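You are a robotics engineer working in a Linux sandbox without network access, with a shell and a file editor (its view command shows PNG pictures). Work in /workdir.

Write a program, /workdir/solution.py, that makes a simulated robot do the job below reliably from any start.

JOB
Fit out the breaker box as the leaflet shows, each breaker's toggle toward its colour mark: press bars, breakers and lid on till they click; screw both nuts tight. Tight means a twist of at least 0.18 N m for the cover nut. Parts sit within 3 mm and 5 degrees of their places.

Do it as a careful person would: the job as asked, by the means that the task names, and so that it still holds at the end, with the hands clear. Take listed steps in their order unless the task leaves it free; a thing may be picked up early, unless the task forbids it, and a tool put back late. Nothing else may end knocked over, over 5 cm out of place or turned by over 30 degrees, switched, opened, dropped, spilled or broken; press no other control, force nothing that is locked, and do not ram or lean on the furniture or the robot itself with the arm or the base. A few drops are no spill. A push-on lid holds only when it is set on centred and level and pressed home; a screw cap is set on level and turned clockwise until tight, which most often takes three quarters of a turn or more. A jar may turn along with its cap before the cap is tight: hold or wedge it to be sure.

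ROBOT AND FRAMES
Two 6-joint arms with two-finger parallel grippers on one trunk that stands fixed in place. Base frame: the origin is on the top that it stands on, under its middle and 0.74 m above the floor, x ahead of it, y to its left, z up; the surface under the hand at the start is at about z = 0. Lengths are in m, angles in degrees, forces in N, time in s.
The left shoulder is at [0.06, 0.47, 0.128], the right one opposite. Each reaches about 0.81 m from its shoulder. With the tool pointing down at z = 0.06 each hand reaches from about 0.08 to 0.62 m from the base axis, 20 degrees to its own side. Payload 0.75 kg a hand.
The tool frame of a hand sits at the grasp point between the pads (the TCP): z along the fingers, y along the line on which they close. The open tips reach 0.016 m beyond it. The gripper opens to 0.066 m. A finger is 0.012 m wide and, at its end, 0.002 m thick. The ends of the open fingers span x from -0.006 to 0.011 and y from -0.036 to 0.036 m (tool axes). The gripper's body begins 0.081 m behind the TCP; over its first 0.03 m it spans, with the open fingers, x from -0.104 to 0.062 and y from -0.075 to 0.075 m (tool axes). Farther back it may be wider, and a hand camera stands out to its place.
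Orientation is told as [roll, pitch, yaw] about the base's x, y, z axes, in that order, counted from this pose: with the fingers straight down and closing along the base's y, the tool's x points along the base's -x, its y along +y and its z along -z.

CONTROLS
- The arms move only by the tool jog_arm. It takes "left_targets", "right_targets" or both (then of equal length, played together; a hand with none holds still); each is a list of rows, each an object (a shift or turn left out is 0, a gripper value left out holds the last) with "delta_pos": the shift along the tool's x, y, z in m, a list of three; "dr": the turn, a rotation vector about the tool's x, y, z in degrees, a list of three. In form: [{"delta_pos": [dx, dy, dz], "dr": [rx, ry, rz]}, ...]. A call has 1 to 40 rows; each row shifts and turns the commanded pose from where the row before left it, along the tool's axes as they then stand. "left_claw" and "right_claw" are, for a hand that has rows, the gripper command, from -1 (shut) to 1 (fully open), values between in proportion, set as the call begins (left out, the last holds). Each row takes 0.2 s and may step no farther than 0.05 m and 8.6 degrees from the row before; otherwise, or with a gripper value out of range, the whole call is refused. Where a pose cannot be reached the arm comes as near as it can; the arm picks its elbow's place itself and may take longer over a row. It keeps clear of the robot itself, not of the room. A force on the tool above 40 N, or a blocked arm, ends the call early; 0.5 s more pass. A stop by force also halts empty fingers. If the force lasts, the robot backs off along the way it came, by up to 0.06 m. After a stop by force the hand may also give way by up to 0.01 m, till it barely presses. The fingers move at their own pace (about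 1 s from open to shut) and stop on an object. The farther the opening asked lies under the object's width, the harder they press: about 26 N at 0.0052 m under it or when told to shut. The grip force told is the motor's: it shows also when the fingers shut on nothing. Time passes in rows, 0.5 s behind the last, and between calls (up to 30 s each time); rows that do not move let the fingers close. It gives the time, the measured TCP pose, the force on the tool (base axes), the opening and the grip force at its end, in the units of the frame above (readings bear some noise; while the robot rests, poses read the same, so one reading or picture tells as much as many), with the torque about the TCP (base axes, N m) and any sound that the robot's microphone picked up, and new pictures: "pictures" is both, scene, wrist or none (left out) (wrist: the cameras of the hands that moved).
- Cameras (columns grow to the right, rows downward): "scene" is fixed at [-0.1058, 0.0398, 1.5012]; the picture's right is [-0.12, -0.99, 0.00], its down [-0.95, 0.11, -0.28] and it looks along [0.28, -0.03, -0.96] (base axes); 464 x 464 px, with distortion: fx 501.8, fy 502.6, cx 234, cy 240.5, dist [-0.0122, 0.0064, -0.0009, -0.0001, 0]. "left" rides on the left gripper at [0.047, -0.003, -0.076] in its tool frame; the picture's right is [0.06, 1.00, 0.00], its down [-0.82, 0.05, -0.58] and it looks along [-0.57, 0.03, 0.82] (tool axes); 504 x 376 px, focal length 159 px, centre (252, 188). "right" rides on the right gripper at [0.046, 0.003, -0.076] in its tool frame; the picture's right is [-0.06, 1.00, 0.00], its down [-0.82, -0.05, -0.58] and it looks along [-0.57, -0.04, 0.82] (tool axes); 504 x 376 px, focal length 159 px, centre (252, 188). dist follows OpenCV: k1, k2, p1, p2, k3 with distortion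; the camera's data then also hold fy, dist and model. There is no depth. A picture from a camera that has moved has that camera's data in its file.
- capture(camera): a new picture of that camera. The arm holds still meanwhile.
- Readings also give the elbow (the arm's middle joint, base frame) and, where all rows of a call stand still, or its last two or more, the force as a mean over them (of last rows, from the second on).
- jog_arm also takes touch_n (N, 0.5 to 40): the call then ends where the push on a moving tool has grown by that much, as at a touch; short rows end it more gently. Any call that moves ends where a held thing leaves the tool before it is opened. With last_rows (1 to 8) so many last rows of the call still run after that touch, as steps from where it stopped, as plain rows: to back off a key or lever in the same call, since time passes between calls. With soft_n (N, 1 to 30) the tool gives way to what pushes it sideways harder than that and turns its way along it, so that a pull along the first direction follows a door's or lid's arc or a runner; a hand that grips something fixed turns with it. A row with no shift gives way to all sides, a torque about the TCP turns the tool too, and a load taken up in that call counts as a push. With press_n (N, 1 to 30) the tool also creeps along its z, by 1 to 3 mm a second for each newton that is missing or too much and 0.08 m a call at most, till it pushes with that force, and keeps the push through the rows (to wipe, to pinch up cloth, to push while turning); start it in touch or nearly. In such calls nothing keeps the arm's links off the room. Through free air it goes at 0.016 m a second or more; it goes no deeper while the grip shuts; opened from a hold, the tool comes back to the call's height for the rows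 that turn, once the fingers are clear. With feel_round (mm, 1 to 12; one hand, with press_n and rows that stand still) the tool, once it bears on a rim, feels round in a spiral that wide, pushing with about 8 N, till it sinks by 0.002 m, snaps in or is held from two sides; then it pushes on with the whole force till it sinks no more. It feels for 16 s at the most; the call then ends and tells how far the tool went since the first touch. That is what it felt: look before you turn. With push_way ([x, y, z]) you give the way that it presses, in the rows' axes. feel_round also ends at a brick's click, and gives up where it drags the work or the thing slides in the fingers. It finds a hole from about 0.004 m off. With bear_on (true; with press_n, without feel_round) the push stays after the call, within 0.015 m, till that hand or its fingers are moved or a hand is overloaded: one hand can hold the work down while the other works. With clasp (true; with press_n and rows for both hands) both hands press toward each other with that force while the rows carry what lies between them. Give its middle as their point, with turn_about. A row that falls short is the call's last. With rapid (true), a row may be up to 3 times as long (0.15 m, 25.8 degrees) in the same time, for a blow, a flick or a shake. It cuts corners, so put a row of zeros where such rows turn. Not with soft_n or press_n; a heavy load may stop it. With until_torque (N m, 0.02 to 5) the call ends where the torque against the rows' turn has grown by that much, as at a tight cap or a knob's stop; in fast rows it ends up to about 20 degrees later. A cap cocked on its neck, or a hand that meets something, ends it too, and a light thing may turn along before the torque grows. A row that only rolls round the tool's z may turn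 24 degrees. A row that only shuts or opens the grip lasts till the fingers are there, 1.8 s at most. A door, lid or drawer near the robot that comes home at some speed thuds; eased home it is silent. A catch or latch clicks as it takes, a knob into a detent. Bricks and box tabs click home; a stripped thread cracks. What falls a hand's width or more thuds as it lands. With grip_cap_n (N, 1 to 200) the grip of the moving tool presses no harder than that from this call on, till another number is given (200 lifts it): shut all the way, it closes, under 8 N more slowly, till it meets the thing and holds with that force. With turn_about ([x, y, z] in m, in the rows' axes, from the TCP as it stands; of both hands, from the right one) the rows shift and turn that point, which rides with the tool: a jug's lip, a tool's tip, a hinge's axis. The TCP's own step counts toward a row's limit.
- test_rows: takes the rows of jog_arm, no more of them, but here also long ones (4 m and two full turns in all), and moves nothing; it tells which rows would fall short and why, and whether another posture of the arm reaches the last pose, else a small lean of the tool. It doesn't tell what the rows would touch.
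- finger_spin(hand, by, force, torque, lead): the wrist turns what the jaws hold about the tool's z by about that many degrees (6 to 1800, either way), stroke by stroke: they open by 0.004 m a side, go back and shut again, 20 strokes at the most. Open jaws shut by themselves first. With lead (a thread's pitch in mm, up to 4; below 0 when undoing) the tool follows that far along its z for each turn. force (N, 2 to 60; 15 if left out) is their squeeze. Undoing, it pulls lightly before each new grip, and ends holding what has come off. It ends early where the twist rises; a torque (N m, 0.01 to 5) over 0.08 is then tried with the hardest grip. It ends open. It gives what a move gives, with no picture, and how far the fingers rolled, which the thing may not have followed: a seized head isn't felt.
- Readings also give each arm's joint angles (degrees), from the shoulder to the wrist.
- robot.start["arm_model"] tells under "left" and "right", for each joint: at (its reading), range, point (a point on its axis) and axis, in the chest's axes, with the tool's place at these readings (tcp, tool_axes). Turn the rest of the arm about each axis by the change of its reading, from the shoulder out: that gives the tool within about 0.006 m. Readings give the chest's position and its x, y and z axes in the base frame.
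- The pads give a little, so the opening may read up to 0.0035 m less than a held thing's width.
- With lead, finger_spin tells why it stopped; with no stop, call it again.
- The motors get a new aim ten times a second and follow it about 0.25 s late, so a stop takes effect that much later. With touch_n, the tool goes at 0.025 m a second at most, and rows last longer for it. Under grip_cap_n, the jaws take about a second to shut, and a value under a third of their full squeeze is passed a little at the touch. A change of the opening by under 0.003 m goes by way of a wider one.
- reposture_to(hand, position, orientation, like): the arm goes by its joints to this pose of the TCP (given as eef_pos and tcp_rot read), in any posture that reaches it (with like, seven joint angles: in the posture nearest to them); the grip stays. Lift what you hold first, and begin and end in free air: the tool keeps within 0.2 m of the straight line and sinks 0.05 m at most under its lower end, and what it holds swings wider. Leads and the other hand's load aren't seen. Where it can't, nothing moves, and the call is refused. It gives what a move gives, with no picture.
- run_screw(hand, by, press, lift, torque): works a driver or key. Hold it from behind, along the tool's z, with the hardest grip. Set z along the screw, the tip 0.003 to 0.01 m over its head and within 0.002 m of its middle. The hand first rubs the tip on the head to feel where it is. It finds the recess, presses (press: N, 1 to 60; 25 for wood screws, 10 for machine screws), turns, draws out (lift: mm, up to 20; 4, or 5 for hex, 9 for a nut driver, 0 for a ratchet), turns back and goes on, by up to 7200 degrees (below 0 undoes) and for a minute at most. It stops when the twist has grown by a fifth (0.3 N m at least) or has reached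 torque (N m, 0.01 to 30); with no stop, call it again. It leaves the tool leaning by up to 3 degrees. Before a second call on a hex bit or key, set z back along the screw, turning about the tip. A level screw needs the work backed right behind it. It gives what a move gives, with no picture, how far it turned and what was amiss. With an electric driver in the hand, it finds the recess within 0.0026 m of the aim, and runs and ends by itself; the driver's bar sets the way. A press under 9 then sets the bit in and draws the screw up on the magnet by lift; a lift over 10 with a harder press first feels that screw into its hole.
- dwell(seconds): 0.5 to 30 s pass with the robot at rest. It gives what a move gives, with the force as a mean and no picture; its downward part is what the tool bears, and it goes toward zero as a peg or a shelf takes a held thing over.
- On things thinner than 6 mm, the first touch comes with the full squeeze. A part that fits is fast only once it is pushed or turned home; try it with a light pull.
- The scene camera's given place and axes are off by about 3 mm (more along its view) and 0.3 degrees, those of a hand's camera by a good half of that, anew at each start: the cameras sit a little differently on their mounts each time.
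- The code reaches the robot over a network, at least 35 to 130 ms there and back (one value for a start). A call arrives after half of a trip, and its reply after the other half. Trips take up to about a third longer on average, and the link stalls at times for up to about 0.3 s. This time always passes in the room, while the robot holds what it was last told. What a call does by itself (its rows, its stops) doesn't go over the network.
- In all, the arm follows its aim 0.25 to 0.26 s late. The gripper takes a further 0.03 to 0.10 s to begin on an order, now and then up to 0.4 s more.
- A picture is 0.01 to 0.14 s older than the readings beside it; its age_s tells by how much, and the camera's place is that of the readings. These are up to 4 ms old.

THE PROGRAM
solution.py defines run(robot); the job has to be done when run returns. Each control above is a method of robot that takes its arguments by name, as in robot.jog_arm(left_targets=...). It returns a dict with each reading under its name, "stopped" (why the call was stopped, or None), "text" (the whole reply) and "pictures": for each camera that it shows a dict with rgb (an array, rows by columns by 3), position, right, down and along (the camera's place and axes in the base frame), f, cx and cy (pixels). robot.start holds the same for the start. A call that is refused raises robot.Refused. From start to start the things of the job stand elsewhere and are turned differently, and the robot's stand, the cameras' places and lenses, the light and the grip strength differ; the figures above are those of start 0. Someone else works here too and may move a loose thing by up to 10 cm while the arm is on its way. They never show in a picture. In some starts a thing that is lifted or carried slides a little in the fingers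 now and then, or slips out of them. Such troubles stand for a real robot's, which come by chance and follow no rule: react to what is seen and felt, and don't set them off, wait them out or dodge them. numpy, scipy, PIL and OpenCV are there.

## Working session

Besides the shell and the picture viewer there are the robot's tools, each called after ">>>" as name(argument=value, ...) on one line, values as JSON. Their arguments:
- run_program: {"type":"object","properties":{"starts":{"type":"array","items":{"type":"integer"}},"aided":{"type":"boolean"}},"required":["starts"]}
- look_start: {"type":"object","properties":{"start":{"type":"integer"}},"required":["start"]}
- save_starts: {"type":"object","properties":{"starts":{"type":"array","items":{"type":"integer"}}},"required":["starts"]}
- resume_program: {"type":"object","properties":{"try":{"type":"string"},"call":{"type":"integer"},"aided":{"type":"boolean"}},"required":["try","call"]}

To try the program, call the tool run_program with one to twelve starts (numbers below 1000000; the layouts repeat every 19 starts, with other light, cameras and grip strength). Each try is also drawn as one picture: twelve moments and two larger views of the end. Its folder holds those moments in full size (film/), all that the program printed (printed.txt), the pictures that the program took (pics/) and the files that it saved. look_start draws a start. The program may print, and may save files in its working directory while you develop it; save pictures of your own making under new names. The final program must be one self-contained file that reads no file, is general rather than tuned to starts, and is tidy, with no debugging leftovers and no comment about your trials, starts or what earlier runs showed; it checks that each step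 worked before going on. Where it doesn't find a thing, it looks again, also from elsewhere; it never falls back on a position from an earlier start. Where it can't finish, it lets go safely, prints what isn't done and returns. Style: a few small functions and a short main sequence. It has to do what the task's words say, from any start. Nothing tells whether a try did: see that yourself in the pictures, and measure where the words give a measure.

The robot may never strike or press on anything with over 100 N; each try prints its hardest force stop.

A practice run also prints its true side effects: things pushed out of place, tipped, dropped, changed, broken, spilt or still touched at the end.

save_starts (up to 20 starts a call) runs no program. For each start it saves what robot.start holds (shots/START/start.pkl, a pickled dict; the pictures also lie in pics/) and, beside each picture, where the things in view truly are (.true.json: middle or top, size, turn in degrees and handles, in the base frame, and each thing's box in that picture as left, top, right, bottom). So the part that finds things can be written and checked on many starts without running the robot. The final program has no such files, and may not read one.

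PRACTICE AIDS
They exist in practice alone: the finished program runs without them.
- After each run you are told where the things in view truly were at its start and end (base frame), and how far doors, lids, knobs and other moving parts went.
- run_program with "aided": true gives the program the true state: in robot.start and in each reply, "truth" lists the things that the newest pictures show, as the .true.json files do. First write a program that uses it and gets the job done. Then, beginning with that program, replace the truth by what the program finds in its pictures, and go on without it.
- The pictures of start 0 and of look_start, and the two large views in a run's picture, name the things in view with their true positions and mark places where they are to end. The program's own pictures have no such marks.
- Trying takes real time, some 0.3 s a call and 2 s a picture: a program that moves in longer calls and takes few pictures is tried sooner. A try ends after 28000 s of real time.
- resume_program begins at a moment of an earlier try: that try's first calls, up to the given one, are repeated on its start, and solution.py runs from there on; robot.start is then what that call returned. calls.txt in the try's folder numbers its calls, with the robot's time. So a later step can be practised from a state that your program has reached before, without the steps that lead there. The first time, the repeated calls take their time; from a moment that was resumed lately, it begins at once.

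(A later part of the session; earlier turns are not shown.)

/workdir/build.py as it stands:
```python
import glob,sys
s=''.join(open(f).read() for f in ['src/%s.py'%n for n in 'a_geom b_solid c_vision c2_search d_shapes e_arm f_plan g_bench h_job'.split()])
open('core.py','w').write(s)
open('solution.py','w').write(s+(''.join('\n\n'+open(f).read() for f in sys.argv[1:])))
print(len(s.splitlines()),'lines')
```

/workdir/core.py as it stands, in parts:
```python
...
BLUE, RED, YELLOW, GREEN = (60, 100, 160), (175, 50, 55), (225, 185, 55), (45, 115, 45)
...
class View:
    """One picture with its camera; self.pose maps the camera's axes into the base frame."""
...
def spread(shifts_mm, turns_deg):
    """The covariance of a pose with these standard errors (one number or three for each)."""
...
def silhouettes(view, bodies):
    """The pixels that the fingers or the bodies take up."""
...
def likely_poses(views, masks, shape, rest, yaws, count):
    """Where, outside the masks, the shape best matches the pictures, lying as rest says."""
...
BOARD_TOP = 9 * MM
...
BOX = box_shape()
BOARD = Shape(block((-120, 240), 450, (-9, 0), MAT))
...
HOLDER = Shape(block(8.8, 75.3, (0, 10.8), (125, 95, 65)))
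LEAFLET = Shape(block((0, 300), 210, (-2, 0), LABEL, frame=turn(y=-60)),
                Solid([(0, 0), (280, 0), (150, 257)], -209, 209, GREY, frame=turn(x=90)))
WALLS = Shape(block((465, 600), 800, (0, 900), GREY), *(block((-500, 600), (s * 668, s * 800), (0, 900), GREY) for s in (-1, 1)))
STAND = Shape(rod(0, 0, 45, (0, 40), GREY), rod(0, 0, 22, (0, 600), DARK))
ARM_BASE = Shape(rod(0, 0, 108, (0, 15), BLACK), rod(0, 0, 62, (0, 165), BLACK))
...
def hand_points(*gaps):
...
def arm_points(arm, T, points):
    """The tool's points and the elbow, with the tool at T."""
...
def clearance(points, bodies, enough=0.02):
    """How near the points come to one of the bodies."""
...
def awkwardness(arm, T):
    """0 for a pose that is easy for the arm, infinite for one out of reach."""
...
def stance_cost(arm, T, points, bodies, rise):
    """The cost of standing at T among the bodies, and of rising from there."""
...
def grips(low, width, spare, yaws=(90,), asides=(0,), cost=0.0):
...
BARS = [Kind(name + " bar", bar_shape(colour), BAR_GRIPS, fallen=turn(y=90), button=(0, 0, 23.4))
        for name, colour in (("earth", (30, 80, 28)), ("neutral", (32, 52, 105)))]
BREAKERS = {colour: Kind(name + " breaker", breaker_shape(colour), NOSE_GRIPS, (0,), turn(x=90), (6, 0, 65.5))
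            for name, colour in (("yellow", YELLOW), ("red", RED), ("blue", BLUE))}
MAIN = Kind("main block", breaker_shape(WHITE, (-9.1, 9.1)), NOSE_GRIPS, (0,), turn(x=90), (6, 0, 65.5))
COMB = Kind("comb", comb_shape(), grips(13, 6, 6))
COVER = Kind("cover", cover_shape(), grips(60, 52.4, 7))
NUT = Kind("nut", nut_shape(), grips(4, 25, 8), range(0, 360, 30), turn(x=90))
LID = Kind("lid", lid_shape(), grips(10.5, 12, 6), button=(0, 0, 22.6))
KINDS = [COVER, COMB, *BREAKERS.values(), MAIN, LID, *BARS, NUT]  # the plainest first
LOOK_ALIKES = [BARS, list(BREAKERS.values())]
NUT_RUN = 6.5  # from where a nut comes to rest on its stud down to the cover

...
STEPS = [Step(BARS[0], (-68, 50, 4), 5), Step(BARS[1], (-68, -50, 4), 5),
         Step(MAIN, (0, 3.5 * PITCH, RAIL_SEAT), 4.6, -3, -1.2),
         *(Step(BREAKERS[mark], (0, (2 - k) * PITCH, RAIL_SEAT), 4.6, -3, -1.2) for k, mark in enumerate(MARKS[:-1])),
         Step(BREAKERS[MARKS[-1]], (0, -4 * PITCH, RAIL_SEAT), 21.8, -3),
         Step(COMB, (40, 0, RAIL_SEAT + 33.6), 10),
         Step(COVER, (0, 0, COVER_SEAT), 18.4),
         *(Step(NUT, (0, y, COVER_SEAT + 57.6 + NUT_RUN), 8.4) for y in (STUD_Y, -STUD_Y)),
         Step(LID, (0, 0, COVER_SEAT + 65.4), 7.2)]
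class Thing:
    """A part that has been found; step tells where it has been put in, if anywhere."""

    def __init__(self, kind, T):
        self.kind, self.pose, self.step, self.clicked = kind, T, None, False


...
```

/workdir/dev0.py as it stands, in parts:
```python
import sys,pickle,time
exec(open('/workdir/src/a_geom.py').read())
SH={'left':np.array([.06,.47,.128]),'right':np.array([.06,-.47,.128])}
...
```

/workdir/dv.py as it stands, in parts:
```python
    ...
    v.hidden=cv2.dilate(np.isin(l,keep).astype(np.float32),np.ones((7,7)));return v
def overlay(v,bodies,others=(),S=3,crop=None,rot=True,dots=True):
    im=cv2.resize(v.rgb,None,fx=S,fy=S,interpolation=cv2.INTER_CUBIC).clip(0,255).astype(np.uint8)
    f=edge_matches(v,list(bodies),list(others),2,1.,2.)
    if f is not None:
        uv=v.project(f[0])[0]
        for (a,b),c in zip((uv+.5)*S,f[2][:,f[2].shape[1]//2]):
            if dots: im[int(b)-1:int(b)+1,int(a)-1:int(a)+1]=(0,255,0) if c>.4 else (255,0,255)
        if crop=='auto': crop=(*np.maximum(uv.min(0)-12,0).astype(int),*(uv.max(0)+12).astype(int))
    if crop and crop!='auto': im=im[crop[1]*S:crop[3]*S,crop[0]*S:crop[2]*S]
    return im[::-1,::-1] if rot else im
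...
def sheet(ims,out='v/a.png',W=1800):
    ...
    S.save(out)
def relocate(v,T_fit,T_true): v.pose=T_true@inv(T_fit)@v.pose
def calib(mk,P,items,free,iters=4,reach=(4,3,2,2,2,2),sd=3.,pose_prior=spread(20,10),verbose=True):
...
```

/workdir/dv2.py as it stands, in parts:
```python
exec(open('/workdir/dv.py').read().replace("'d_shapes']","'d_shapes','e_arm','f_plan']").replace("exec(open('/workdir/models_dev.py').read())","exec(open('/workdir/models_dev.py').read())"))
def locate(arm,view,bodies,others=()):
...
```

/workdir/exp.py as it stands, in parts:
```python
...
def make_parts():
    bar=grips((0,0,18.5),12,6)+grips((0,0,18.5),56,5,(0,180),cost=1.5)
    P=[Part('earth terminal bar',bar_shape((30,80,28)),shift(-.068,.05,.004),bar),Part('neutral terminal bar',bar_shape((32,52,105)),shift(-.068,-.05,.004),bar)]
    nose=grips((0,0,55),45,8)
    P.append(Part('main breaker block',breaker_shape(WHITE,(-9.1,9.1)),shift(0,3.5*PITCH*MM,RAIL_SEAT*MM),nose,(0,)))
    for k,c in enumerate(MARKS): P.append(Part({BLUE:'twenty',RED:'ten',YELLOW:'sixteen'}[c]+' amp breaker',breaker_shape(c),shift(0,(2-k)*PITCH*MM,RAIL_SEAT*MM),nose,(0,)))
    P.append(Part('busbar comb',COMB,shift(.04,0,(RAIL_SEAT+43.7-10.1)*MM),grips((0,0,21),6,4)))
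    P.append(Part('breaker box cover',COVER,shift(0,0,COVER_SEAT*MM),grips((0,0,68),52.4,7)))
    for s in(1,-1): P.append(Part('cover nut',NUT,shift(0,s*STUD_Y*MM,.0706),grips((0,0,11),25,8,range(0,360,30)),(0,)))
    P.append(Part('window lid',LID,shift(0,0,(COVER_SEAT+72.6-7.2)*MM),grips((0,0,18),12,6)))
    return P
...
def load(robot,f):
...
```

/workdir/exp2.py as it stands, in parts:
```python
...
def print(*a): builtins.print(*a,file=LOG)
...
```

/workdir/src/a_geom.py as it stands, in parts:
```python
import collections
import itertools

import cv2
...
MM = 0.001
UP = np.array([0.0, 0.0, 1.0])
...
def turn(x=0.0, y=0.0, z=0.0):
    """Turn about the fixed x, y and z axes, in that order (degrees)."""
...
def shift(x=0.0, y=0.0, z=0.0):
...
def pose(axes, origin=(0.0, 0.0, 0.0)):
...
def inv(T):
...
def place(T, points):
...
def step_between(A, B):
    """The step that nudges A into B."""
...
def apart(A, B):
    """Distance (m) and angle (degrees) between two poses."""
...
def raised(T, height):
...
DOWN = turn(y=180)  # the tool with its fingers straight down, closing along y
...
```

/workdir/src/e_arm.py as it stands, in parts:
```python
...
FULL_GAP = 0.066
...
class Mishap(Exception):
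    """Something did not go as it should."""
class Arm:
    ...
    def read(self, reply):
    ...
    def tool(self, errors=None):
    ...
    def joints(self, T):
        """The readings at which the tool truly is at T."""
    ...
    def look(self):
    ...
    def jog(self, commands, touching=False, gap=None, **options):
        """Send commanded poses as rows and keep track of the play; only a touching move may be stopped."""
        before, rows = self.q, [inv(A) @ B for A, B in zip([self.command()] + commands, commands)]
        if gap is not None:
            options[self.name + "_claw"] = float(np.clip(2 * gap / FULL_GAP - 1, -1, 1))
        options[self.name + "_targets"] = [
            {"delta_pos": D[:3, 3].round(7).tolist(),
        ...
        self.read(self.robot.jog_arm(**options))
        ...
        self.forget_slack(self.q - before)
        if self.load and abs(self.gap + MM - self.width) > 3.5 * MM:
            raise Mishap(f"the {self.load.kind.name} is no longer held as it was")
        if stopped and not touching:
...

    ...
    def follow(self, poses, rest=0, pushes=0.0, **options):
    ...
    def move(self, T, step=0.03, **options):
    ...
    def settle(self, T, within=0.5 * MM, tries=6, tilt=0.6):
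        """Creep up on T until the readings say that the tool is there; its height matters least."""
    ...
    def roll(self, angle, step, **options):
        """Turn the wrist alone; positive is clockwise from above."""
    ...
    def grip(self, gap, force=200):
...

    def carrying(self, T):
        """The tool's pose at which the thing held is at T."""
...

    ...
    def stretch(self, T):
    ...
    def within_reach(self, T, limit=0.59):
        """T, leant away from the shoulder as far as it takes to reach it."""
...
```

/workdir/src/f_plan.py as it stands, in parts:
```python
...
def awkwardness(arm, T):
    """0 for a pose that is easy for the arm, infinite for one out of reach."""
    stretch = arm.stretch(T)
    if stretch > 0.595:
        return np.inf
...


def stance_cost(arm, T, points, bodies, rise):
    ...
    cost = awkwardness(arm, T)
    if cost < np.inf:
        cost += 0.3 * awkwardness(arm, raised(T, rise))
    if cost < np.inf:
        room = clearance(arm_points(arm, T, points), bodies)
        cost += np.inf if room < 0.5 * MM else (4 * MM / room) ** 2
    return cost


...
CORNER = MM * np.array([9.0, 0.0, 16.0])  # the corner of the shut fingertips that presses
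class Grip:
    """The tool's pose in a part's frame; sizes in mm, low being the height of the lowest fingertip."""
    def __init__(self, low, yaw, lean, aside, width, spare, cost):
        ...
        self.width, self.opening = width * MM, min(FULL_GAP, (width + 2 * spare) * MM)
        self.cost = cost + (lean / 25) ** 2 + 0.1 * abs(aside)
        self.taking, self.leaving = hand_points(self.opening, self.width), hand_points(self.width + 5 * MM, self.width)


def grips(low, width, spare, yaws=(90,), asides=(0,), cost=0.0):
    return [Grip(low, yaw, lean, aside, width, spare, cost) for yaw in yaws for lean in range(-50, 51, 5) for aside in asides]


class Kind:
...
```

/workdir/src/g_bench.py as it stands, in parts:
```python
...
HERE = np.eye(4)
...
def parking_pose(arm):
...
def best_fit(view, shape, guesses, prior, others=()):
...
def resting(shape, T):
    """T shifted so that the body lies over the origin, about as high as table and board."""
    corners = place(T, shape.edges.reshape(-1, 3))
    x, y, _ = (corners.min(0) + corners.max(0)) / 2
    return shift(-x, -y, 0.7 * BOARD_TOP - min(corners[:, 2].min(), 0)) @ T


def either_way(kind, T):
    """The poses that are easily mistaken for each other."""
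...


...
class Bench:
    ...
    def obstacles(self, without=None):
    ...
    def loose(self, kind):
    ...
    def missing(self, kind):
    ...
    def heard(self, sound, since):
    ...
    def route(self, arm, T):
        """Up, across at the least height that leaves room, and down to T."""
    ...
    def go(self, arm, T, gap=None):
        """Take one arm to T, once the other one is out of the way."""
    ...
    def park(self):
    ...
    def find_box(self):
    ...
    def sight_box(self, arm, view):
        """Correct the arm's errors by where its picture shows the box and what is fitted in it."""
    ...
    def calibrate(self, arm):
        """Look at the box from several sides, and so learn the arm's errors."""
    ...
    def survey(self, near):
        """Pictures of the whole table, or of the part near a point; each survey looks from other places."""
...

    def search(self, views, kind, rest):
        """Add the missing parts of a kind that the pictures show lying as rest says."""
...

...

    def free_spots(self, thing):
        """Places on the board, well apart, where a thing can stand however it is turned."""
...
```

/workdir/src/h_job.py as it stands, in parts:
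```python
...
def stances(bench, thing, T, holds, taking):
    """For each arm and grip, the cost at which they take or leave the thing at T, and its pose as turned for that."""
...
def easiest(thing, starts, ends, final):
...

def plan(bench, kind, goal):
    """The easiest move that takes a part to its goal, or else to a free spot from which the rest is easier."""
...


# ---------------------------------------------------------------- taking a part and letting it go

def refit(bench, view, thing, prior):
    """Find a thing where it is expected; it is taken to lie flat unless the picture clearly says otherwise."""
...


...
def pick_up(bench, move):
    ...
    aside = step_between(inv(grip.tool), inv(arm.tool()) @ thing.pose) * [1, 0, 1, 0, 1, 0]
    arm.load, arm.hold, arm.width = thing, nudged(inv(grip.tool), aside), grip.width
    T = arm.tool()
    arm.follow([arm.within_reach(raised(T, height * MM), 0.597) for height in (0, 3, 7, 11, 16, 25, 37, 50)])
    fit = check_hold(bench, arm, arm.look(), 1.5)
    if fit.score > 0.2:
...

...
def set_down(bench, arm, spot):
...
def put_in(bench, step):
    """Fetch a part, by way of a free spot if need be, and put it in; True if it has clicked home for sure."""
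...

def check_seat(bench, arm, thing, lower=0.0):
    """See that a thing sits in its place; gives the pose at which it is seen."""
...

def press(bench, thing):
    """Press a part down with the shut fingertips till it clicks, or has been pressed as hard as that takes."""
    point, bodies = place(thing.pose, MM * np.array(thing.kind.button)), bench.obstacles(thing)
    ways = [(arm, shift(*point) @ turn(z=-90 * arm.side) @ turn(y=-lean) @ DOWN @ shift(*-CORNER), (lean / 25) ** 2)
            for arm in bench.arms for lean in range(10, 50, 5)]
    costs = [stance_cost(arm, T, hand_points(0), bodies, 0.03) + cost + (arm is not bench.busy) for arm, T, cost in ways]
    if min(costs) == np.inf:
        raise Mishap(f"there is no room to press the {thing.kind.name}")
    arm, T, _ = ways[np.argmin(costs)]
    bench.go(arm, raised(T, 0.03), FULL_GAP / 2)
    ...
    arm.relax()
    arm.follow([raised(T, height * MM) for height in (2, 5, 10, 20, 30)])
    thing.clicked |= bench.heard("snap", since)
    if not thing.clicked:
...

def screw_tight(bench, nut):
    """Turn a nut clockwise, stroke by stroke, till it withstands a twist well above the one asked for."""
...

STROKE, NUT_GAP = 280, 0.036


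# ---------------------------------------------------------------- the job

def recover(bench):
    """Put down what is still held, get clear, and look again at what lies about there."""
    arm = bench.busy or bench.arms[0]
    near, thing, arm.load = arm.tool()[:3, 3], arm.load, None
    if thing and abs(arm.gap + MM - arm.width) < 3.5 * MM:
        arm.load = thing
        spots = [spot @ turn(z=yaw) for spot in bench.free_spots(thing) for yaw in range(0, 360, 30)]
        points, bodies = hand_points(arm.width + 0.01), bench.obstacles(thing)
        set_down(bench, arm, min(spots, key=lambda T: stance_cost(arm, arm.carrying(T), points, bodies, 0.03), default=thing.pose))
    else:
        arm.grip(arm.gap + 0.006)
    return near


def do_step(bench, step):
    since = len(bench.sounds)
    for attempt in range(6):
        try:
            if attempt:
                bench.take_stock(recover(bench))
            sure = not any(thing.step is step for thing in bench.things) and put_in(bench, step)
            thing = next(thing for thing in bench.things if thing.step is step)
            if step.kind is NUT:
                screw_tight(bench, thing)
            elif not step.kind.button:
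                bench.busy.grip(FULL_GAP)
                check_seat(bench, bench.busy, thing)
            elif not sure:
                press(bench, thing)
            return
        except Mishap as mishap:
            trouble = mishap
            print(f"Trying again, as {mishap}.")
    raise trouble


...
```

```bash
cd /workdir && python3 - <<'E'
p='src/f_plan.py';s=open(p).read()
s=s.replace('grips(60, 52.4, 7)','grips(61, 52.4, 7)');open(p,'w').write(s)
p='src/g_bench.py';s=open(p).read()
a=s.index('    def search(');b=s.index('    def free_spots(')
s=s[:a]+'''    def accept(self, views, kind, guesses):
        """Add the best of the guesses that the pictures bear out, as many as are missing."""
        others, masks = self.bodies(), self.masks(views)
        for merit, T in sorted((identify(views, masks, kind, T, others) for T in guesses), key=lambda found: -found[0]):
            middle = place(T, (kind.shape.low + kind.shape.high)[None] / 2)
            if merit > 0.12 and self.missing(kind) and clearance(middle, [(t.kind.shape, t.pose) for t in self.things]) > 3 * MM:
                self.things.append(Thing(kind, T))

    def masks(self, views):
        return [silhouettes(view, [body for body in self.bodies() if body[0] not in (BOARD, HOLDER)]) for view in views]

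    def search(self, views):
        for kind, rest in [(kind, HERE) for kind in KINDS] + [(kind, kind.fallen) for kind in KINDS]:
            if self.missing(kind) and rest is not None:
                yaws = (kind.turns[1:] or [360])[0] if rest is HERE else 360
                self.accept(views, kind, likely_poses(views, self.masks(views), kind.shape, resting(kind.shape, rest), yaws,
                                                      self.missing(kind) + 7))

    def take_stock(self, near=None):
        """Find the loose parts anew, at first only those near a point; look on while any is missing."""
        views = []
        for _ in range(2 if near is None else 3):
            views += self.survey(near)
            for thing in list(self.things):
                if not thing.step and (near is None or np.linalg.norm(thing.pose[:2, 3] - near[:2]) < 0.1):
                    self.things.remove(thing)
                    self.accept(views, thing.kind, [thing.pose])
            self.search(views)
            if not any(map(self.missing, KINDS)):
                return
            near = None

'''+s[b:]
open(p,'w').write(s)

p='src/h_job.py';s=open(p).read()
a=s.index('def check_seat(');b=s.index('def press(')
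s=s[:a]+'''def look_at_seat(bench, arm, thing, play=0.0):
    """The pose at which a thing is seen in its place, or up to play below; one that is elsewhere counts as loose."""
    step, thing.step, seat = thing.step, None, raised(thing.pose, -play / 2)
    for _ in range(3):
        view = arm.look()
        if thing.kind is not COVER:
            bench.sight_box(arm, view)
        fit = best_fit(view, thing.kind.shape, [seat], spread((2, 2, 2 + play / 4 / MM), 1.5), bench.bodies(thing))
        error = np.abs(step_between(seat, fit.pose))
        if fit.score > 0.2 and (error < np.r_[3 * MM, 3 * MM, 2.5 * MM + play / 2, np.radians([5] * 3)]).all():
            thing.step = step
            return fit.pose
        bench.go(arm, arm.within_reach(raised(arm.tool(), 0.01) @ turn(z=-40 * np.sign(arm.q[5])) @ shift(-0.01)))
    thing.pose = fit.pose
    raise Mishap(f"the {thing.kind.name} does not sit in its place")


'''+s[b:]
a=s.index('def screw_tight(')
s=s[:a]+'''STROKE, NUT_GAP = 280, 0.036


def twist(arm, squeeze, angle, step, torque):
    """One clockwise stroke on a nut, and back with the fingers open; True if the nut withstood the torque."""
    arm.grip(0, squeeze)
    if abs(arm.gap - 0.024) > 0.004:
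        raise Mishap("the fingers miss the nut")
    stopped = arm.roll(angle, step, touching=True, until_torque=torque)
    arm.grip(NUT_GAP)
    arm.roll(-STROKE / 2 - np.degrees(arm.q[5]), 23)
    return bool(stopped) and "torque" in stopped


def screw_tight(bench, nut):
    """Turn a nut down, stroke by stroke, till it withstands a twist well above the one asked for."""
    arm = min(bench.arms, key=lambda arm: arm.stretch(nut.pose))
    T = shift(*nut.pose[:3, 3] + (20 * MM - NUT_RUN) * UP) @ DOWN
    T = T @ turn(z=-STROKE / 2 - np.degrees(arm.joints(T)[5]))
    bench.go(arm, raised(T, 0.035), FULL_GAP)
    T = shift(*look_at_seat(bench, arm, nut, NUT_RUN)[:2, 3] - nut.pose[:2, 3]) @ T
    bench.go(arm, raised(T, 0.025), NUT_GAP)
    arm.settle(raised(T, 0.02), 0.7 * MM, 3)
    arm.move(T, 0.005)
    for _ in range(16):
        arm.settle(T, 0.8 * MM, 2, 1.5)
        if twist(arm, 12, STROKE, 23, 0.2) and twist(arm, 200, 120, 4, 0.3):
            break
    else:
        raise Mishap("the nut does not get tight")
    arm.move(raised(T, 0.035), 0.008)
    arm.grip(FULL_GAP)
    if look_at_seat(bench, arm, nut, NUT_RUN)[2, 3] > nut.pose[2, 3] - NUT_RUN / 2:
        raise Mishap("the nut is stuck above the cover")
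    nut.pose = raised(nut.pose, -NUT_RUN)


def fit_part(bench, step):
    """Put a part in, unless it is in already, and make it fast."""
    sure = not any(thing.step is step for thing in bench.things) and put_in(bench, step)
    thing = next(thing for thing in bench.things if thing.step is step)
    if step.kind is NUT:
        screw_tight(bench, thing)
    elif not step.kind.button:
        bench.busy.grip(FULL_GAP)
        look_at_seat(bench, bench.busy, thing)
    elif not sure:
        press(bench, thing)


# ---------------------------------------------------------------- the job

def get_clear(bench):
    """Put down what is still held and take the hand away; gives the point where it was."""
    arm = bench.busy or bench.arms[0]
    point, thing = arm.tool()[:3, 3], arm.load
    if thing and arm.holds():
        spots = [spot @ turn(z=yaw) for spot in bench.free_spots(thing) for yaw in range(0, 360, 30)]
        points, bodies = hand_points(arm.width + 0.01), bench.obstacles(thing)
        set_down(bench, arm, min(spots, key=lambda T: stance_cost(arm, arm.carrying(T), points, bodies, 0.03), default=thing.home))
    else:
        arm.load = None
        arm.grip(arm.gap + 0.006)
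        rise(arm, 3, 8, 15, 25, 40, 60)
    return point


def persist(bench, step):
    for attempt in range(6):
        try:
            if attempt:
                bench.take_stock(get_clear(bench))
            return fit_part(bench, step)
        except Mishap as mishap:
            print(f"Mishap: {mishap}.")
    raise Mishap(f"the {step.kind.name} could not be fitted")


def do_step(bench, step):
    """Fit a part; if a latch is heard to let go meanwhile, press the parts beside it on the rail home again."""
    since = len(bench.sounds)
    persist(bench, step)
    if bench.heard("pop", since) and step.kind is not LID:
        points = place(bench.box @ step.seat, step.kind.points)
        for thing in [thing for thing in bench.things if thing.step and thing.step.lane and thing.step is not step]:
            if clearance(points, [(thing.kind.shape, thing.pose)]) < 0.01:
                persist(bench, thing.step)


def run(robot):
    bench, steps = Bench(robot), list(STEPS)
    try:
        bench.find_box()
        for arm in bench.arms:
            bench.calibrate(arm)
        bench.take_stock()
        while steps:
            do_step(bench, steps[0])
            steps.pop(0)
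    except (Mishap, robot.Refused) as mishap:
        print(f"Stopped: {mishap}. Not done: {', '.join(step.kind.name for step in steps)}.")
        with contextlib.suppress(Mishap, robot.Refused):
            get_clear(bench)
    with contextlib.suppress(Mishap, robot.Refused):
        bench.park()
'''
s=s.replace('''    T = arm.tool()
    arm.follow([arm.within_reach(raised(T, height * MM), 0.597) for height in (0, 3, 7, 11, 16, 25, 37, 50)])
''','''    rise(arm, 0, 3, 7, 11, 16, 25, 37, 50)
''')
s=s.replace('''    T = arm.tool()
    arm.follow([arm.within_reach(raised(T, height * MM), 0.597) for height in (3, 8, 15, 25, 40)])
''','''    rise(arm, 3, 8, 15, 25, 40)
''')
s=s.replace('''    arm.follow([raised(T, height * MM) for height in (2, 5, 10, 20, 30)])
''','''    rise(arm, 2, 5, 10, 20, 30)
''')
s=s.replace('''def refit(bench''','''def rise(arm, *heights):
    arm.follow([arm.within_reach(raised(arm.tool(), height * MM), 0.597) for height in heights])


def refit(bench''')
s=s.replace('''    arm.load, arm.hold, arm.width = thing,''','''    thing.home = thing.pose
    arm.load, arm.hold, arm.width = thing,''')
open(p,'w').write(s)
p='src/f_plan.py';s=open(p).read()
s=s.replace('NUT_RUN = 6.5 ','NUT_RUN = 6.5 * MM ').replace('57.6 + NUT_RUN)','57.6 + NUT_RUN / MM)')
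s=s.replace('''"""A part that has been found; step tells where it has been put in, if anywhere."""''','''"""A part that has been found; home is where it was last taken from, step where it has been put in."""''')
s=s.replace('self.kind, self.pose, self.step, self.clicked = kind, T, None, False','self.kind, self.pose, self.home, self.step, self.clicked = kind, T, T, None, False')
open(p,'w').write(s)
p='src/e_arm.py';s=open(p).read()
s=s.replace('if self.load and abs(self.gap + MM - self.width) > 3.5 * MM:','if self.load and not self.holds():')
s=s.replace('''    def carrying(''','''    def holds(self):
        return abs(self.gap + MM - self.width) < 3.5 * MM

    def carrying(''')
open(p,'w').write(s)
p='src/a_geom.py';s=open(p).read()
s=s.replace('import collections\n','import collections\nimport contextlib\n');open(p,'w').write(s)
E
python3 build.py
cat > dev.py <<'E'
import pickle,json,time,glob,sys,os
exec(open('/workdir/core.py').read())
from PIL import Image
np.set_printoptions(suppress=True,linewidth=200,precision=2)
NAMES={'earth terminal bar':BARS[0],'neutral terminal bar':BARS[1],'main breaker block':MAIN,'twenty amp breaker':BREAKERS[BLUE],'ten amp breaker':BREAKERS[RED],'sixteen amp breaker':BREAKERS[YELLOW],'busbar comb':COMB,'breaker box cover':COVER,'cover nut':NUT,'window lid':LID}
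def fmt(s): return '%s %s'%((s[:3]*1e3).round(1),np.degrees(s[3:]).round(1))
def tpose(t):
    k=NAMES[t['name']];R=turn(z=t['yaw']+90)
    if t['tilt']>60: R=R@k.fallen
    return shift(*t['centre'])@R@shift(z=-t['size'][2]/2)
def asview(d):
    v=View.__new__(View);v.__dict__.update(d);v.rgb=v.rgb.astype(np.float32);v.hidden=v.hidden.astype(np.float32);return v
def pack(v):
    d=dict(v.__dict__);d['rgb']=d['rgb'].astype(np.uint8);d['hidden']=d['hidden'].astype(np.uint8);return d
_s=open('/workdir/dv.py').read();exec(_s[_s.index('def overlay'):_s.index('def relocate')])
class Fake:
    def __init__(s,n): s.start=pickle.load(open(f'/workdir/shots/{n}/start.pkl','rb'))
def fixed_for(b,box,leaf=0.):
    b.box=box;floor=raised(box,-BOARD_TOP)
    b.fixed=[(BOX,box),(BOARD,box),(HOLDER,box@shift(.195)),(LEAFLET,floor@shift(.263,leaf)),(WALLS,shift(*floor[:2,3])),(STAND,HERE),*((ARM_BASE,shift(*a.shoulder[:2])) for a in b.arms)]
def truth_of(n):
    T=[t for c in('scene','left','right') for t in json.load(open(f'/workdir/shots/{n}/pics/000_{c}.true.json'))['things']]
    for f in glob.glob(f'/workdir/runs/015_start{n}/survey.pkl'): T+=pickle.load(open(f,'rb'))['truth']
    out=[]
    for t in T:
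        if not any(o['name']==t['name'] and np.linalg.norm(np.subtract(o['centre'],t['centre']))<.01 for o in out): out.append(t)
    return out
E
cat > t31.py <<'E'
exec(open('dev.py').read())
for n in map(int,sys.argv[1:]):
    t0=time.time();b=Bench(Fake(n));tr=truth_of(n);c=[t for t in tr if t['name']=='busbar comb'][0]['centre'];fixed_for(b,shift(c[0]-.195,c[1],.009))
    b.things=[Thing(NAMES[t['name']],tpose(t)) for t in tr if t['name'] in NAMES];o=[];worst=[]
    def sim(arm,T,tag):
        P=b.route(arm,T);pts=hand_points(arm.gap)
        if arm.load: pts=np.r_[pts,place(arm.hold,arm.load.kind.points)]
        room=min(clearance(arm_points(arm,p,pts),b.bodies(arm.load)) for p in P);aw=max(awkwardness(arm,p) for p in P)
        if room<.004 or aw==np.inf: worst.append('%s room %.0f aw %.0f h %.2f'%(tag,room*1e3,aw,max(p[2,3] for p in P)))
        arm.q=arm.joints(T)
    for a in b.arms: a.q=a.joints(parking_pose(a))
    for st in STEPS:
        goal=b.box@st.seat
        try:
            for k in range(4):
                m=plan(b,st.kind,goal);a=m.arm;lean=np.degrees(np.arccos(-m.grip.tool[2,2]))
                o.append('%s:%s%.0f/%.1f%s'%(st.kind.name[:3],a.name[0],lean,m.cost,'' if m.final else '(via %.2f %.2f)'%tuple(m.end[:2,3])))
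                for x in b.arms:
                    if x is not a: sim(x,parking_pose(x),'park')
                a.gap=m.grip.opening;sim(a,a.within_reach(raised(m.start@m.grip.tool,.05)),st.kind.name+' to');a.gap=m.grip.width
                a.load,a.hold=m.thing,inv(m.grip.tool);sim(a,raised(m.end@m.grip.tool,st.kind.shape.high[2]+.012 if m.final else .03),st.kind.name+' carry');a.load=None;m.thing.pose=m.end
                if m.final: m.thing.step=st;break
        except Mishap as e: o.append('!!'+str(e))
    print(n,' '.join(o),'%.0fs'%(time.time()-t0),worst,flush=True)
E
(python3 t31.py 0 1 2 3 4 5 6 7 8 9 > o1.txt 2>&1 & python3 t31.py 10 11 12 13 14 15 16 17 18 > o2.txt 2>&1; wait); cat o1.txt o2.txt
```

```text
1450 lines
0 ear:r5/2.2 neu:l5/2.4 mai:r15/1.1 blu:r15/1.4 red:r15/1.4 yel:r15/1.4 yel:r15/1.4 blu:r10/1.4 red:r10/1.3 yel:r10/1.3 com:r20/3.3 cov:l10/1.4 nut:r25/2.2 nut:r0/1.2 lid:l10/0.5 8s []
1 ear:r0/2.1 neu:l35/6.3(via 0.45 -0.07) neu:r5/2.5 mai:r5/0.2 blu:r10/1.2 red:r10/1.2 yel:r10/1.1 yel:r10/1.1 blu:r10/1.1 red:r10/1.1 yel:r10/1.1 com:r20/3.5 cov:l25/2.4 nut:l5/1.2 nut:r0/1.2 lid:l25/1.5 10s []
2 ear:r20/5.1 neu:l10/2.5 mai:r25/1.4 blu:r20/1.8 red:r15/1.7 yel:r15/1.5 yel:r10/1.4 blu:r10/1.3 red:r10/1.3 yel:r10/1.2 com:l25/5.3 cov:l5/1.2 nut:l0/1.2 nut:r0/1.2 lid:l5/0.4 7s []
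3 ear:r10/2.6 neu:l0/2.0 mai:r25/1.5 blu:r20/1.8 red:r15/1.7 yel:r15/1.5 yel:r10/1.4 blu:r10/1.3 red:r10/1.3 yel:r10/1.2 com:l25/5.3 cov:l5/1.2 nut:l0/1.2 nut:r0/1.2 lid:l5/0.4 7s []
4 ear:r20/3.6 neu:l0/2.0 mai:r35/2.4 blu:r25/2.4 red:r20/2.0 yel:r20/1.7 yel:r15/1.5 blu:r15/1.4 red:r15/1.4 yel:r15/1.4 com:l10/2.8 cov:l0/1.1 nut:l0/1.2 nut:l10/1.4 lid:l0/0.3 8s []
5 ear:r15/5.0 neu:r0/2.1 !!there is no way to take the main block to its place blu:r25/1.4 red:r20/2.0 yel:r20/1.7 yel:r15/1.5 blu:r15/1.4 red:r15/1.4 yel:r15/1.4 com:l10/2.8 cov:l0/1.1 nut:l25/2.5 nut:r0/1.2 lid:l0/0.3 8s []
6 ear:l5/2.5 neu:l0/2.0 mai:r30/2.4 blu:r25/2.4 red:r20/2.0 yel:r20/1.7 yel:r15/1.5 blu:r15/1.4 red:r15/1.4 yel:r15/1.4 com:l10/2.8 cov:l0/1.1 nut:l0/1.2 nut:r0/1.2 lid:l0/0.3 8s []
7 ear:r10/2.8 neu:l15/3.6 mai:r25/1.4 blu:r20/1.8 red:r15/1.7 yel:r15/1.5 yel:r10/1.4 blu:r10/1.3 red:r10/1.3 yel:r10/1.2 com:l25/5.3 cov:l5/1.2 nut:l10/1.4 nut:r10/1.3 lid:l5/0.4 7s []
8 ear:l15/3.3 neu:l0/2.0 mai:r30/2.1 blu:r25/2.4 red:r20/2.0 yel:r20/1.7 yel:r15/1.5 blu:r15/1.4 red:r15/1.4 yel:r15/1.4 com:l10/2.8 cov:l0/1.1 nut:l0/1.2 nut:r0/1.2 lid:l0/0.3 8s []
9 ear:r15/3.0 neu:r0/6.0(via 0.42 -0.16) neu:r0/2.0 mai:r15/1.1 blu:r15/1.4 red:r15/1.4 yel:r15/1.4 yel:r15/1.4 blu:r10/1.4 red:r10/1.3 yel:r10/1.3 com:r20/3.3 cov:l10/1.4 nut:l5/1.2 nut:r0/1.2 lid:l10/0.5 12s []
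10 ear:r5/2.4 neu:l0/2.0 mai:r20/1.0 blu:r15/1.6 red:r15/1.4 yel:r15/1.4 yel:r15/1.4 blu:r15/1.4 red:r15/1.4 yel:r15/1.4 com:l20/3.3 cov:l0/1.2 nut:l0/1.2 nut:r0/1.2 lid:l0/0.3 8s []
11 ear:l0/2.0 neu:l5/2.3 !!no main block is to be seen blu:r20/0.9 red:r15/1.7 yel:r15/1.5 yel:r10/1.4 blu:r10/1.3 red:r10/1.3 yel:r10/1.2 com:l25/5.3 cov:l5/1.2 nut:l10/1.5 nut:r0/1.2 lid:l5/0.4 6s []
12 ear:r10/2.6 neu:r0/2.0 mai:r20/2.9 blu:r20/1.8 red:r15/1.6 yel:r15/1.5 yel:r10/1.4 blu:r10/1.3 red:r10/1.3 yel:r10/1.2 com:l25/5.3 cov:l5/1.2 nut:r40/3.8 nut:r15/1.7 lid:l5/0.4 7s []
13 ear:l0/2.0 neu:r0/2.0 mai:r30/2.1 blu:r25/2.4 red:r20/2.0 yel:r20/1.7 yel:r15/1.5 blu:r15/1.4 red:r15/1.4 yel:r15/1.4 com:l10/2.8 cov:l0/1.1 nut:l0/1.2 nut:r0/1.2 lid:l0/0.3 7s []
14 ear:r0/2.0 neu:r25/4.7 mai:r15/0.6 blu:r15/1.4 red:r10/1.3 yel:r10/1.3 yel:r10/1.2 blu:r10/1.2 red:r10/1.1 yel:r10/1.1 com:r25/5.3 cov:l15/1.7 nut:l0/1.2 nut:l40/3.8 lid:l10/0.8 7s []
15 ear:l0/2.0 neu:r0/2.1 mai:r35/2.8 blu:r30/2.9 red:r25/2.5 yel:r20/2.1 yel:r20/1.8 blu:r15/1.6 red:r15/1.4 yel:r10/1.4 com:l20/3.5 cov:l0/1.1 nut:l0/1.2 nut:r0/1.2 lid:l0/0.3 8s []
16 ear:r0/2.0 neu:r0/2.1 mai:r10/0.5 blu:r10/1.2 red:r10/1.2 yel:r10/1.1 yel:r10/1.1 blu:r10/1.1 red:r10/1.1 yel:r10/1.1 com:r20/3.5 cov:l25/2.4 nut:l5/1.3 nut:r30/3.7 lid:l25/1.5 7s []
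17 !!there is no way to take the earth bar to its place neu:l0/2.0 !!there is no way to take the main block to its place blu:r30/1.9 red:r25/2.5 yel:r20/2.1 yel:r20/1.8 blu:r15/1.6 red:r15/1.4 yel:r10/1.4 com:l20/3.5 cov:l0/1.1 nut:l0/1.2 nut:r0/1.2 lid:l0/0.3 9s []
18 ear:r10/2.6 neu:l15/4.6 mai:r25/1.4 blu:r20/1.8 red:r15/1.7 yel:r15/1.5 yel:r10/1.4 blu:r10/1.3 red:r10/1.3 yel:r10/1.2 com:l25/5.3 cov:l5/1.2 nut:l0/1.2 nut:r5/1.2 lid:l5/0.4 7s []
```

```bash
cd /workdir && cat > t32.py <<'E'
exec(open('dev.py').read())
for n,kind in ((5,MAIN),(17,MAIN),(17,BARS[0])):
    b=Bench(Fake(n));tr=truth_of(n);c=[t for t in tr if t['name']=='busbar comb'][0]['centre'];fixed_for(b,shift(c[0]-.195,c[1],.009))
    b.things=[Thing(NAMES[t['name']],tpose(t)) for t in tr if t['name'] in NAMES]
    print(n,[(t['centre'],t['yaw'],t['tilt']) for t in tr if NAMES.get(t['name']) is kind])
    th=b.loose(kind)[0];S=stances(b,th,th.pose,list(itertools.product(b.arms,kind.grips)),True)
    print(th.pose.round(3),len(S),sorted(round(c,1) for c,_ in S.values())[:5],[s[:2,3] for s in b.free_spots(th)])
    a=b.arms[1]
    for g in kind.grips:
        T=th.pose@g.tool
        if T[2,2]<-.6 and n==17: print('  z',T[:3,2],'aw %.1f'%awkwardness(a,T),'stretch %.3f'%a.stretch(T),np.degrees(a.joints(T)).round(),['%d:%.1f'%(i,1e3*clearance(arm_points(a,T,g.taking),[B])) for i,B in enumerate(b.obstacles(th)) if clearance(arm_points(a,T,g.taking),[B])<.01])
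E
python3 t32.py
```

```text
5 [([0.264, -0.47, 0.037], -92.0, 0)]
[[ 1.    0.04  0.    0.26]
 [-0.04  1.    0.   -0.47]
 [ 0.    0.    1.    0.  ]
 [ 0.    0.    0.    1.  ]] 72 [0.0, 0.1, 0.1, 0.1, 0.1] []
17 [([0.283, -0.428, 0.018], -79.0, 90)]
[[ 0.98 -0.    0.19  0.28]
 [ 0.19  0.   -0.98 -0.39]
 [ 0.    1.    0.    0.02]
 [ 0.    0.    0.    1.  ]] 0 [] [array([0.25, 0.42])]
  z [-0.15  0.75 -0.64] aw 0.5 stretch 0.290 [ -27.   13.   44.   39.   74. -154.] ['4:-55.2', '22:8.6']
  z [-0.15  0.75 -0.64] aw 0.5 stretch 0.290 [ -27.   13.   44.   39.   74. -153.] ['4:-55.2']
  z [-0.15  0.75 -0.64] aw 0.5 stretch 0.290 [ -27.   12.   44.   39.   74. -153.] ['4:-55.2']
  z [-0.13  0.69 -0.71] aw 0.3 stretch 0.284 [ -25.   10.   45.   37.   70. -150.] ['4:-42.8', '22:8.6']
  z [-0.13  0.69 -0.71] aw 0.3 stretch 0.284 [ -25.    9.   45.   37.   70. -150.] ['4:-42.8']
  z [-0.13  0.69 -0.71] aw 0.3 stretch 0.284 [ -25.    9.   45.   37.   71. -150.] ['4:-42.8']
  z [-0.12  0.63 -0.77] aw 0.2 stretch 0.278 [ -23.    6.   47.   36.   67. -147.] ['4:-28.9', '22:8.6']
  z [-0.12  0.63 -0.77] aw 0.2 stretch 0.278 [ -23.    6.   47.   35.   67. -147.] ['4:-28.9']
  z [-0.12  0.63 -0.77] aw 0.1 stretch 0.279 [ -23.    5.   47.   35.   67. -146.] ['4:-28.9']
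  z [-0.12  0.63 -0.77] aw 0.0 stretch 0.281 [-24.   7.  46.  35.  67.  32.] ['4:-33.4']
  z [-0.12  0.63 -0.77] aw 0.0 stretch 0.281 [-24.   7.  46.  35.  67.  32.] ['4:-33.4']
  z [-0.12  0.63 -0.77] aw 0.0 stretch 0.281 [-24.   8.  46.  35.  66.  32.] ['4:-33.4', '22:8.6']
  z [-0.13  0.69 -0.71] aw 0.0 stretch 0.287 [-26.  10.  45.  37.  70.  29.] ['4:-47.0']
  z [-0.13  0.69 -0.71] aw 0.0 stretch 0.287 [-26.  11.  45.  37.  70.  29.] ['4:-47.0']
  z [-0.13  0.69 -0.71] aw 0.0 stretch 0.287 [-26.  11.  45.  37.  70.  28.] ['4:-47.0', '22:8.6']
  z [-0.15  0.75 -0.64] aw 0.0 stretch 0.293 [-28.  14.  43.  38.  74.  26.] ['4:-59.0', '22:6.9']
  z [-0.15  0.75 -0.64] aw 0.0 stretch 0.293 [-28.  14.  44.  38.  73.  26.] ['4:-59.0', '22:4.9']
  z [-0.15  0.75 -0.64] aw 0.0 stretch 0.293 [-28.  15.  44.  38.  73.  25.] ['4:-59.0', '22:2.9']
17 [([0.589, -0.194, 0.006], -124.0, 90)]
[[ 0.    0.56  0.83  0.58]
 [-0.    0.83 -0.56 -0.19]
 [-1.    0.    0.    0.01]
 [ 0.    0.    0.    1.  ]] 0 [] [array([0.25, 0.4 ]), array([ 0.47, -0.06]), array([0.45, 0.08]), array([0.45, 0.18]), array([ 0.41, -0.33]), array([0.51, 0.32])]
  z [-0.53  0.36 -0.77] aw inf stretch 0.675 [ 17.  75. -79.  34. 117.  60.] ['1:7.5', '22:1.6']
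  z [-0.53  0.36 -0.77] aw inf stretch 0.675 [ 17.  76. -79.  34. 116.  60.] ['1:7.5', '22:-1.4']
  z [-0.53  0.36 -0.77] aw inf stretch 0.674 [ 17.  76. -79.  34. 116.  60.] ['1:7.5', '22:-4.4']
  z [-0.59  0.4  -0.71] aw inf stretch 0.683 [ 16.  76. -79.  38. 119.  61.] ['1:7.5', '22:1.6']
  z [-0.59  0.4  -0.71] aw inf stretch 0.682 [ 16.  77. -79.  38. 118.  61.] ['1:7.5', '22:-1.4']
  z [-0.59  0.4  -0.71] aw inf stretch 0.682 [ 16.  77. -79.  38. 118.  61.] ['1:7.5', '22:-4.4']
  z [-0.64  0.43 -0.64] aw inf stretch 0.690 [ 16.  78. -79.  43. 121.  62.] ['1:7.5', '4:4.9', '22:-4.1']
  z [-0.64  0.43 -0.64] aw inf stretch 0.690 [ 16.  78. -79.  43. 120.  62.] ['1:7.5', '4:4.9', '22:-7.1']
  z [-0.64  0.43 -0.64] aw inf stretch 0.690 [ 16.  78. -79.  42. 120.  62.] ['1:7.5', '4:4.9', '22:-10.1']
```

```bash
cd /workdir && python3 - <<'E'
p='src/f_plan.py';s=open(p).read()
s=s.replace('''        cost += np.inf if room < 0.5 * MM else (4 * MM / room) ** 2
''','''        cost += np.inf if room < 0.5 * MM else (4 * MM / room) ** 2 + (np.degrees(np.arccos(-0.999999 * T[2, 2])) / 35) ** 2
''')
s=s.replace('self.cost = cost + (lean / 25) ** 2 + 0.1 * abs(aside)','self.cost = cost + 0.1 * abs(aside)')
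s=s.replace('''def grips(low, width, spare, yaws=(90,), asides=(0,), cost=0.0):
    return [Grip(low, yaw, lean, aside, width, spare, cost) for yaw in yaws for lean in range(-50, 51, 5) for aside in asides]
''','''def grips(low, width, spare, yaws=(90,), asides=(0,), cost=0.0):
    leans = [*range(-50, 51, 5), -105, -90, -75, -60, 60, 75, 90, 105]
    return [Grip(low, yaw, lean, aside, width, spare, cost) for yaw, lean, aside in itertools.product(yaws, leans, asides)]
''')
s=s.replace('''    if cost < np.inf:
        cost += 0.3''','''    if cost < np.inf:
        cost += 0.3''').replace('''    stretch = arm.stretch(T)
    if stretch > 0.595:''','''    stretch = arm.stretch(T)
    if stretch > 0.595 or T[2, 2] > -0.55:''')
open(p,'w').write(s)

p='src/g_bench.py';s=open(p).read()
s=s.replace('''    """T shifted so that the body lies over the origin, about as high as table and board."""''','''    """T shifted so that the body lies on the origin."""''')
s=s.replace('0.7 * BOARD_TOP - min(corners[:, 2].min(), 0)) @ T','-min(corners[:, 2].min(), 0)) @ T')
s=s.replace('''                yaws = (kind.turns[1:] or [360])[0] if rest is HERE else 360
                self.accept(views, kind, likely_poses(views, self.masks(views), kind.shape, resting(kind.shape, rest), yaws,
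                                                      self.missing(kind) + 7))
''','''                lying = raised(resting(kind.shape, rest), 0.7 * BOARD_TOP)
                self.accept(views, kind, likely_poses(views, self.masks(views), kind.shape, lying, period(kind, rest),
                                                      self.missing(kind) + 7))
''')
s=s.replace('''def either_way(''','''def period(kind, rest):
    """The yaw after which a part that lies as rest says looks the same again."""
    return kind.turns[1] if rest is HERE and len(kind.turns) > 1 else 360


def either_way(''')
a=s.index('    def free_spots(')
s=s[:a]+'''    def free_spots(self, thing, rest):
        """Poses, at a few roomy places on the board, in which the thing can be set down lying as rest says."""
        kind, others = thing.kind, [body for body in self.bodies(thing) if body[0] is not BOARD]
        grid = [self.box @ shift(x, y) for x in np.arange(-0.08, 0.19, 0.02) for y in np.arange(-0.4, 0.41, 0.02)]
        room = [clearance(place(T, np.outer([0.005, 0.02, 0.06], UP)), others, 0.06) - 0.04 * apart(T, self.box)[0] for T in grid]
        places = []
        for k in np.argsort(room)[::-1]:
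            if len(places) < 7 and all(apart(grid[k], T)[0] > 0.09 for T in places):
                places.append(grid[k])
        for T, yaw in itertools.product(places, range(0, period(kind, rest), 30)):
            spot = T @ turn(z=yaw) @ resting(kind.shape, rest)
            on_board = place(inv(self.box) @ spot, kind.points)[:, :2]
            if (on_board > BOARD.low[:2]).all() and (on_board < BOARD.high[:2]).all() \\
                    and clearance(place(spot, kind.points), others) > 0.012:
                yield spot
'''
open(p,'w').write(s)

p='src/h_job.py';s=open(p).read()
a=s.index('def plan(');b=s.index('# ---------------------------------------------------------------- taking a part')
s=s[:a]+'''def by_way_of(bench, thing, rest, holds, ends):
    """Like ends, but for leaving the thing at a free spot from which it is taken on to one of those ends."""
    costs = {}
    for spot in bench.free_spots(thing, rest):
        there = stances(bench, thing, spot, holds, True)
        onward = 1.5 + easiest(thing, there, ends, False).cost
        costs.update({hold: (cost + onward, T) for hold, (cost, T) in there.items() if cost + onward < costs.get(hold, [np.inf])[0]})
    return costs


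def plan(bench, kind, goal):
    """The easiest move that takes a part to its goal, or else to a free spot from which the rest is easier."""
    if not bench.loose(kind):
        raise Mishap(f"no {kind.name} is to be seen")
    holds = list(itertools.product(bench.arms, kind.grips))
    ends = stances(bench, bench.loose(kind)[0], goal, holds, False)
    starts = {thing: stances(bench, thing, thing.pose, holds, True) for thing in bench.loose(kind)}
    moves = [easiest(thing, starts[thing], ends, True) for thing in starts if thing.pose[2, 2] > 0.8]
    if not any(move.cost < 4 + ends[move.arm, move.grip][0] < 9 for move in moves if move.arm):
        thing = max(starts, key=lambda thing: len(starts[thing]))
        rests = [HERE]
        if thing.pose[2, 2] <= 0.8 and kind.fallen is not None:
            rests.append(max(either_way(kind, kind.fallen), key=lambda T: T[2, :3] @ thing.pose[2, :3]))
        for rest in rests:
            ends = by_way_of(bench, thing, rest, dict.fromkeys([*starts[thing], *ends] if len(rests) == 1 else holds), ends)
            moves.append(easiest(thing, starts[thing], ends, False))
    best = min(moves, key=lambda move: move.cost)
    if best.cost == np.inf:
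        raise Mishap(f"there is no way to take the {kind.name} to its place")
    return best


'''+s[b:]
s=s.replace('''        spots = [spot @ turn(z=yaw) for spot in bench.free_spots(thing) for yaw in range(0, 360, 30)]
        points, bodies = hand_points(arm.width + 0.01), bench.obstacles(thing)
        set_down(bench, arm, min(spots, key=lambda T: stance_cost(arm, arm.carrying(T), points, bodies, 0.03), default=thing.home))
''','''        set_down(bench, arm, thing.home)
''')
s=s.replace('''shift(*-CORNER), (lean / 25) ** 2)
            for arm in bench.arms for lean in range(10, 50, 5)]
    costs = [stance_cost(arm, T, hand_points(0), bodies, 0.03) + cost + (arm is not bench.busy) for arm, T, cost in ways]''','''shift(*-CORNER))
            for arm in bench.arms for lean in range(10, 50, 5)]
    costs = [stance_cost(arm, T, hand_points(0), bodies, 0.03) + 2 * (arm is not bench.busy) for arm, T in ways]''').replace('arm, T, _ = ways[','arm, T = ways[')
open(p,'w').write(s)
s=open('dev.py').read()
s=s.replace("R=R@k.fallen","R=R@(turn(z=180) if k in BARS else HERE)@k.fallen@(turn(z=180) if k is MAIN else HERE)")
open('dev.py','w').write(s)
E
python3 build.py; (python3 t31.py 5 1 2 9 12 > o1.txt 2>&1 & python3 t31.py 17 14 18 > o2.txt 2>&1; wait); cat o1.txt o2.txt; python3 - <<'E'
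exec(open('dev.py').read())
d=pickle.load(open('runs/015_start17/survey.pkl','rb'))
sheet([d['views'][k]['rgb'][::-1,::-1] for k in (8,9,10)])
E
```

```text
1468 lines
5 ear:r15/5.1 neu:r0/2.1 mai:r10/3.6(via 0.43 -0.06) mai:l30/1.8 blu:r25/2.4 red:r20/2.0 yel:r20/1.7 yel:r15/1.5 blu:r15/1.4 red:r15/1.4 yel:r15/1.4 com:l10/2.8 cov:l0/1.1 nut:l25/2.6 nut:r0/1.2 lid:l0/0.3 13s []
1 ear:r0/2.1 neu:l30/7.4 mai:r5/0.2 blu:r10/1.2 red:r10/1.2 yel:r10/1.1 yel:r10/1.1 blu:r10/1.1 red:r10/1.1 yel:r10/1.1 com:r20/3.5 cov:l25/2.4 nut:l5/1.2 nut:r0/1.2 lid:l25/1.5 8s []
2 ear:r20/5.1 neu:l10/2.5 mai:r25/1.5 blu:r20/1.9 red:r15/1.7 yel:r15/1.5 yel:r10/1.4 blu:r10/1.3 red:r10/1.3 yel:r10/1.2 com:l25/5.3 cov:l5/1.2 nut:l0/1.2 nut:r0/1.2 lid:l5/0.4 8s []
9 ear:r15/3.0 neu:r0/7.5(via 0.43 -0.16) neu:r0/2.0 mai:r15/1.1 blu:r15/1.4 red:r15/1.4 yel:r15/1.4 yel:r15/1.4 blu:r10/1.4 red:r10/1.3 yel:r10/1.3 com:r20/3.3 cov:l10/1.4 nut:l5/1.2 nut:r0/1.2 lid:l10/0.5 13s []
12 ear:r10/2.6 neu:r0/2.0 mai:r20/2.9 blu:r20/1.9 red:r15/1.7 yel:r15/1.5 yel:r10/1.4 blu:r10/1.3 red:r10/1.3 yel:r10/1.2 com:l25/5.3 cov:l5/1.2 nut:r40/3.9 nut:r15/1.7 lid:l5/0.4 8s []
17 ear:r50/18.3(via 0.42 -0.33) ear:r20/4.1 neu:l0/2.0 mai:r75/9.2(via 0.51 -0.06) mai:l40/7.1(via 0.28 0.40) mai:l0/0.1 blu:r30/3.0 red:r25/2.5 yel:r20/2.1 yel:r20/1.8 blu:r15/1.6 red:r15/1.5 yel:r10/1.4 com:l20/3.5 cov:l0/1.1 nut:l0/1.2 nut:r0/1.2 lid:l0/0.3 26s []
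14 ear:r0/2.0 neu:r25/4.8 mai:r15/0.6 blu:r10/1.4 red:r10/1.3 yel:r10/1.3 yel:r10/1.2 blu:r10/1.2 red:r10/1.1 yel:r10/1.1 com:r25/5.3 cov:l15/1.7 nut:l0/1.2 nut:l40/3.9 lid:l10/0.8 8s []
18 ear:r10/2.6 neu:l15/4.6 mai:r25/1.5 blu:r20/1.9 red:r15/1.7 yel:r15/1.5 yel:r10/1.4 blu:r10/1.3 red:r10/1.3 yel:r10/1.2 com:l25/5.3 cov:l5/1.2 nut:l0/1.2 nut:r5/1.2 lid:l5/0.4 8s []
```

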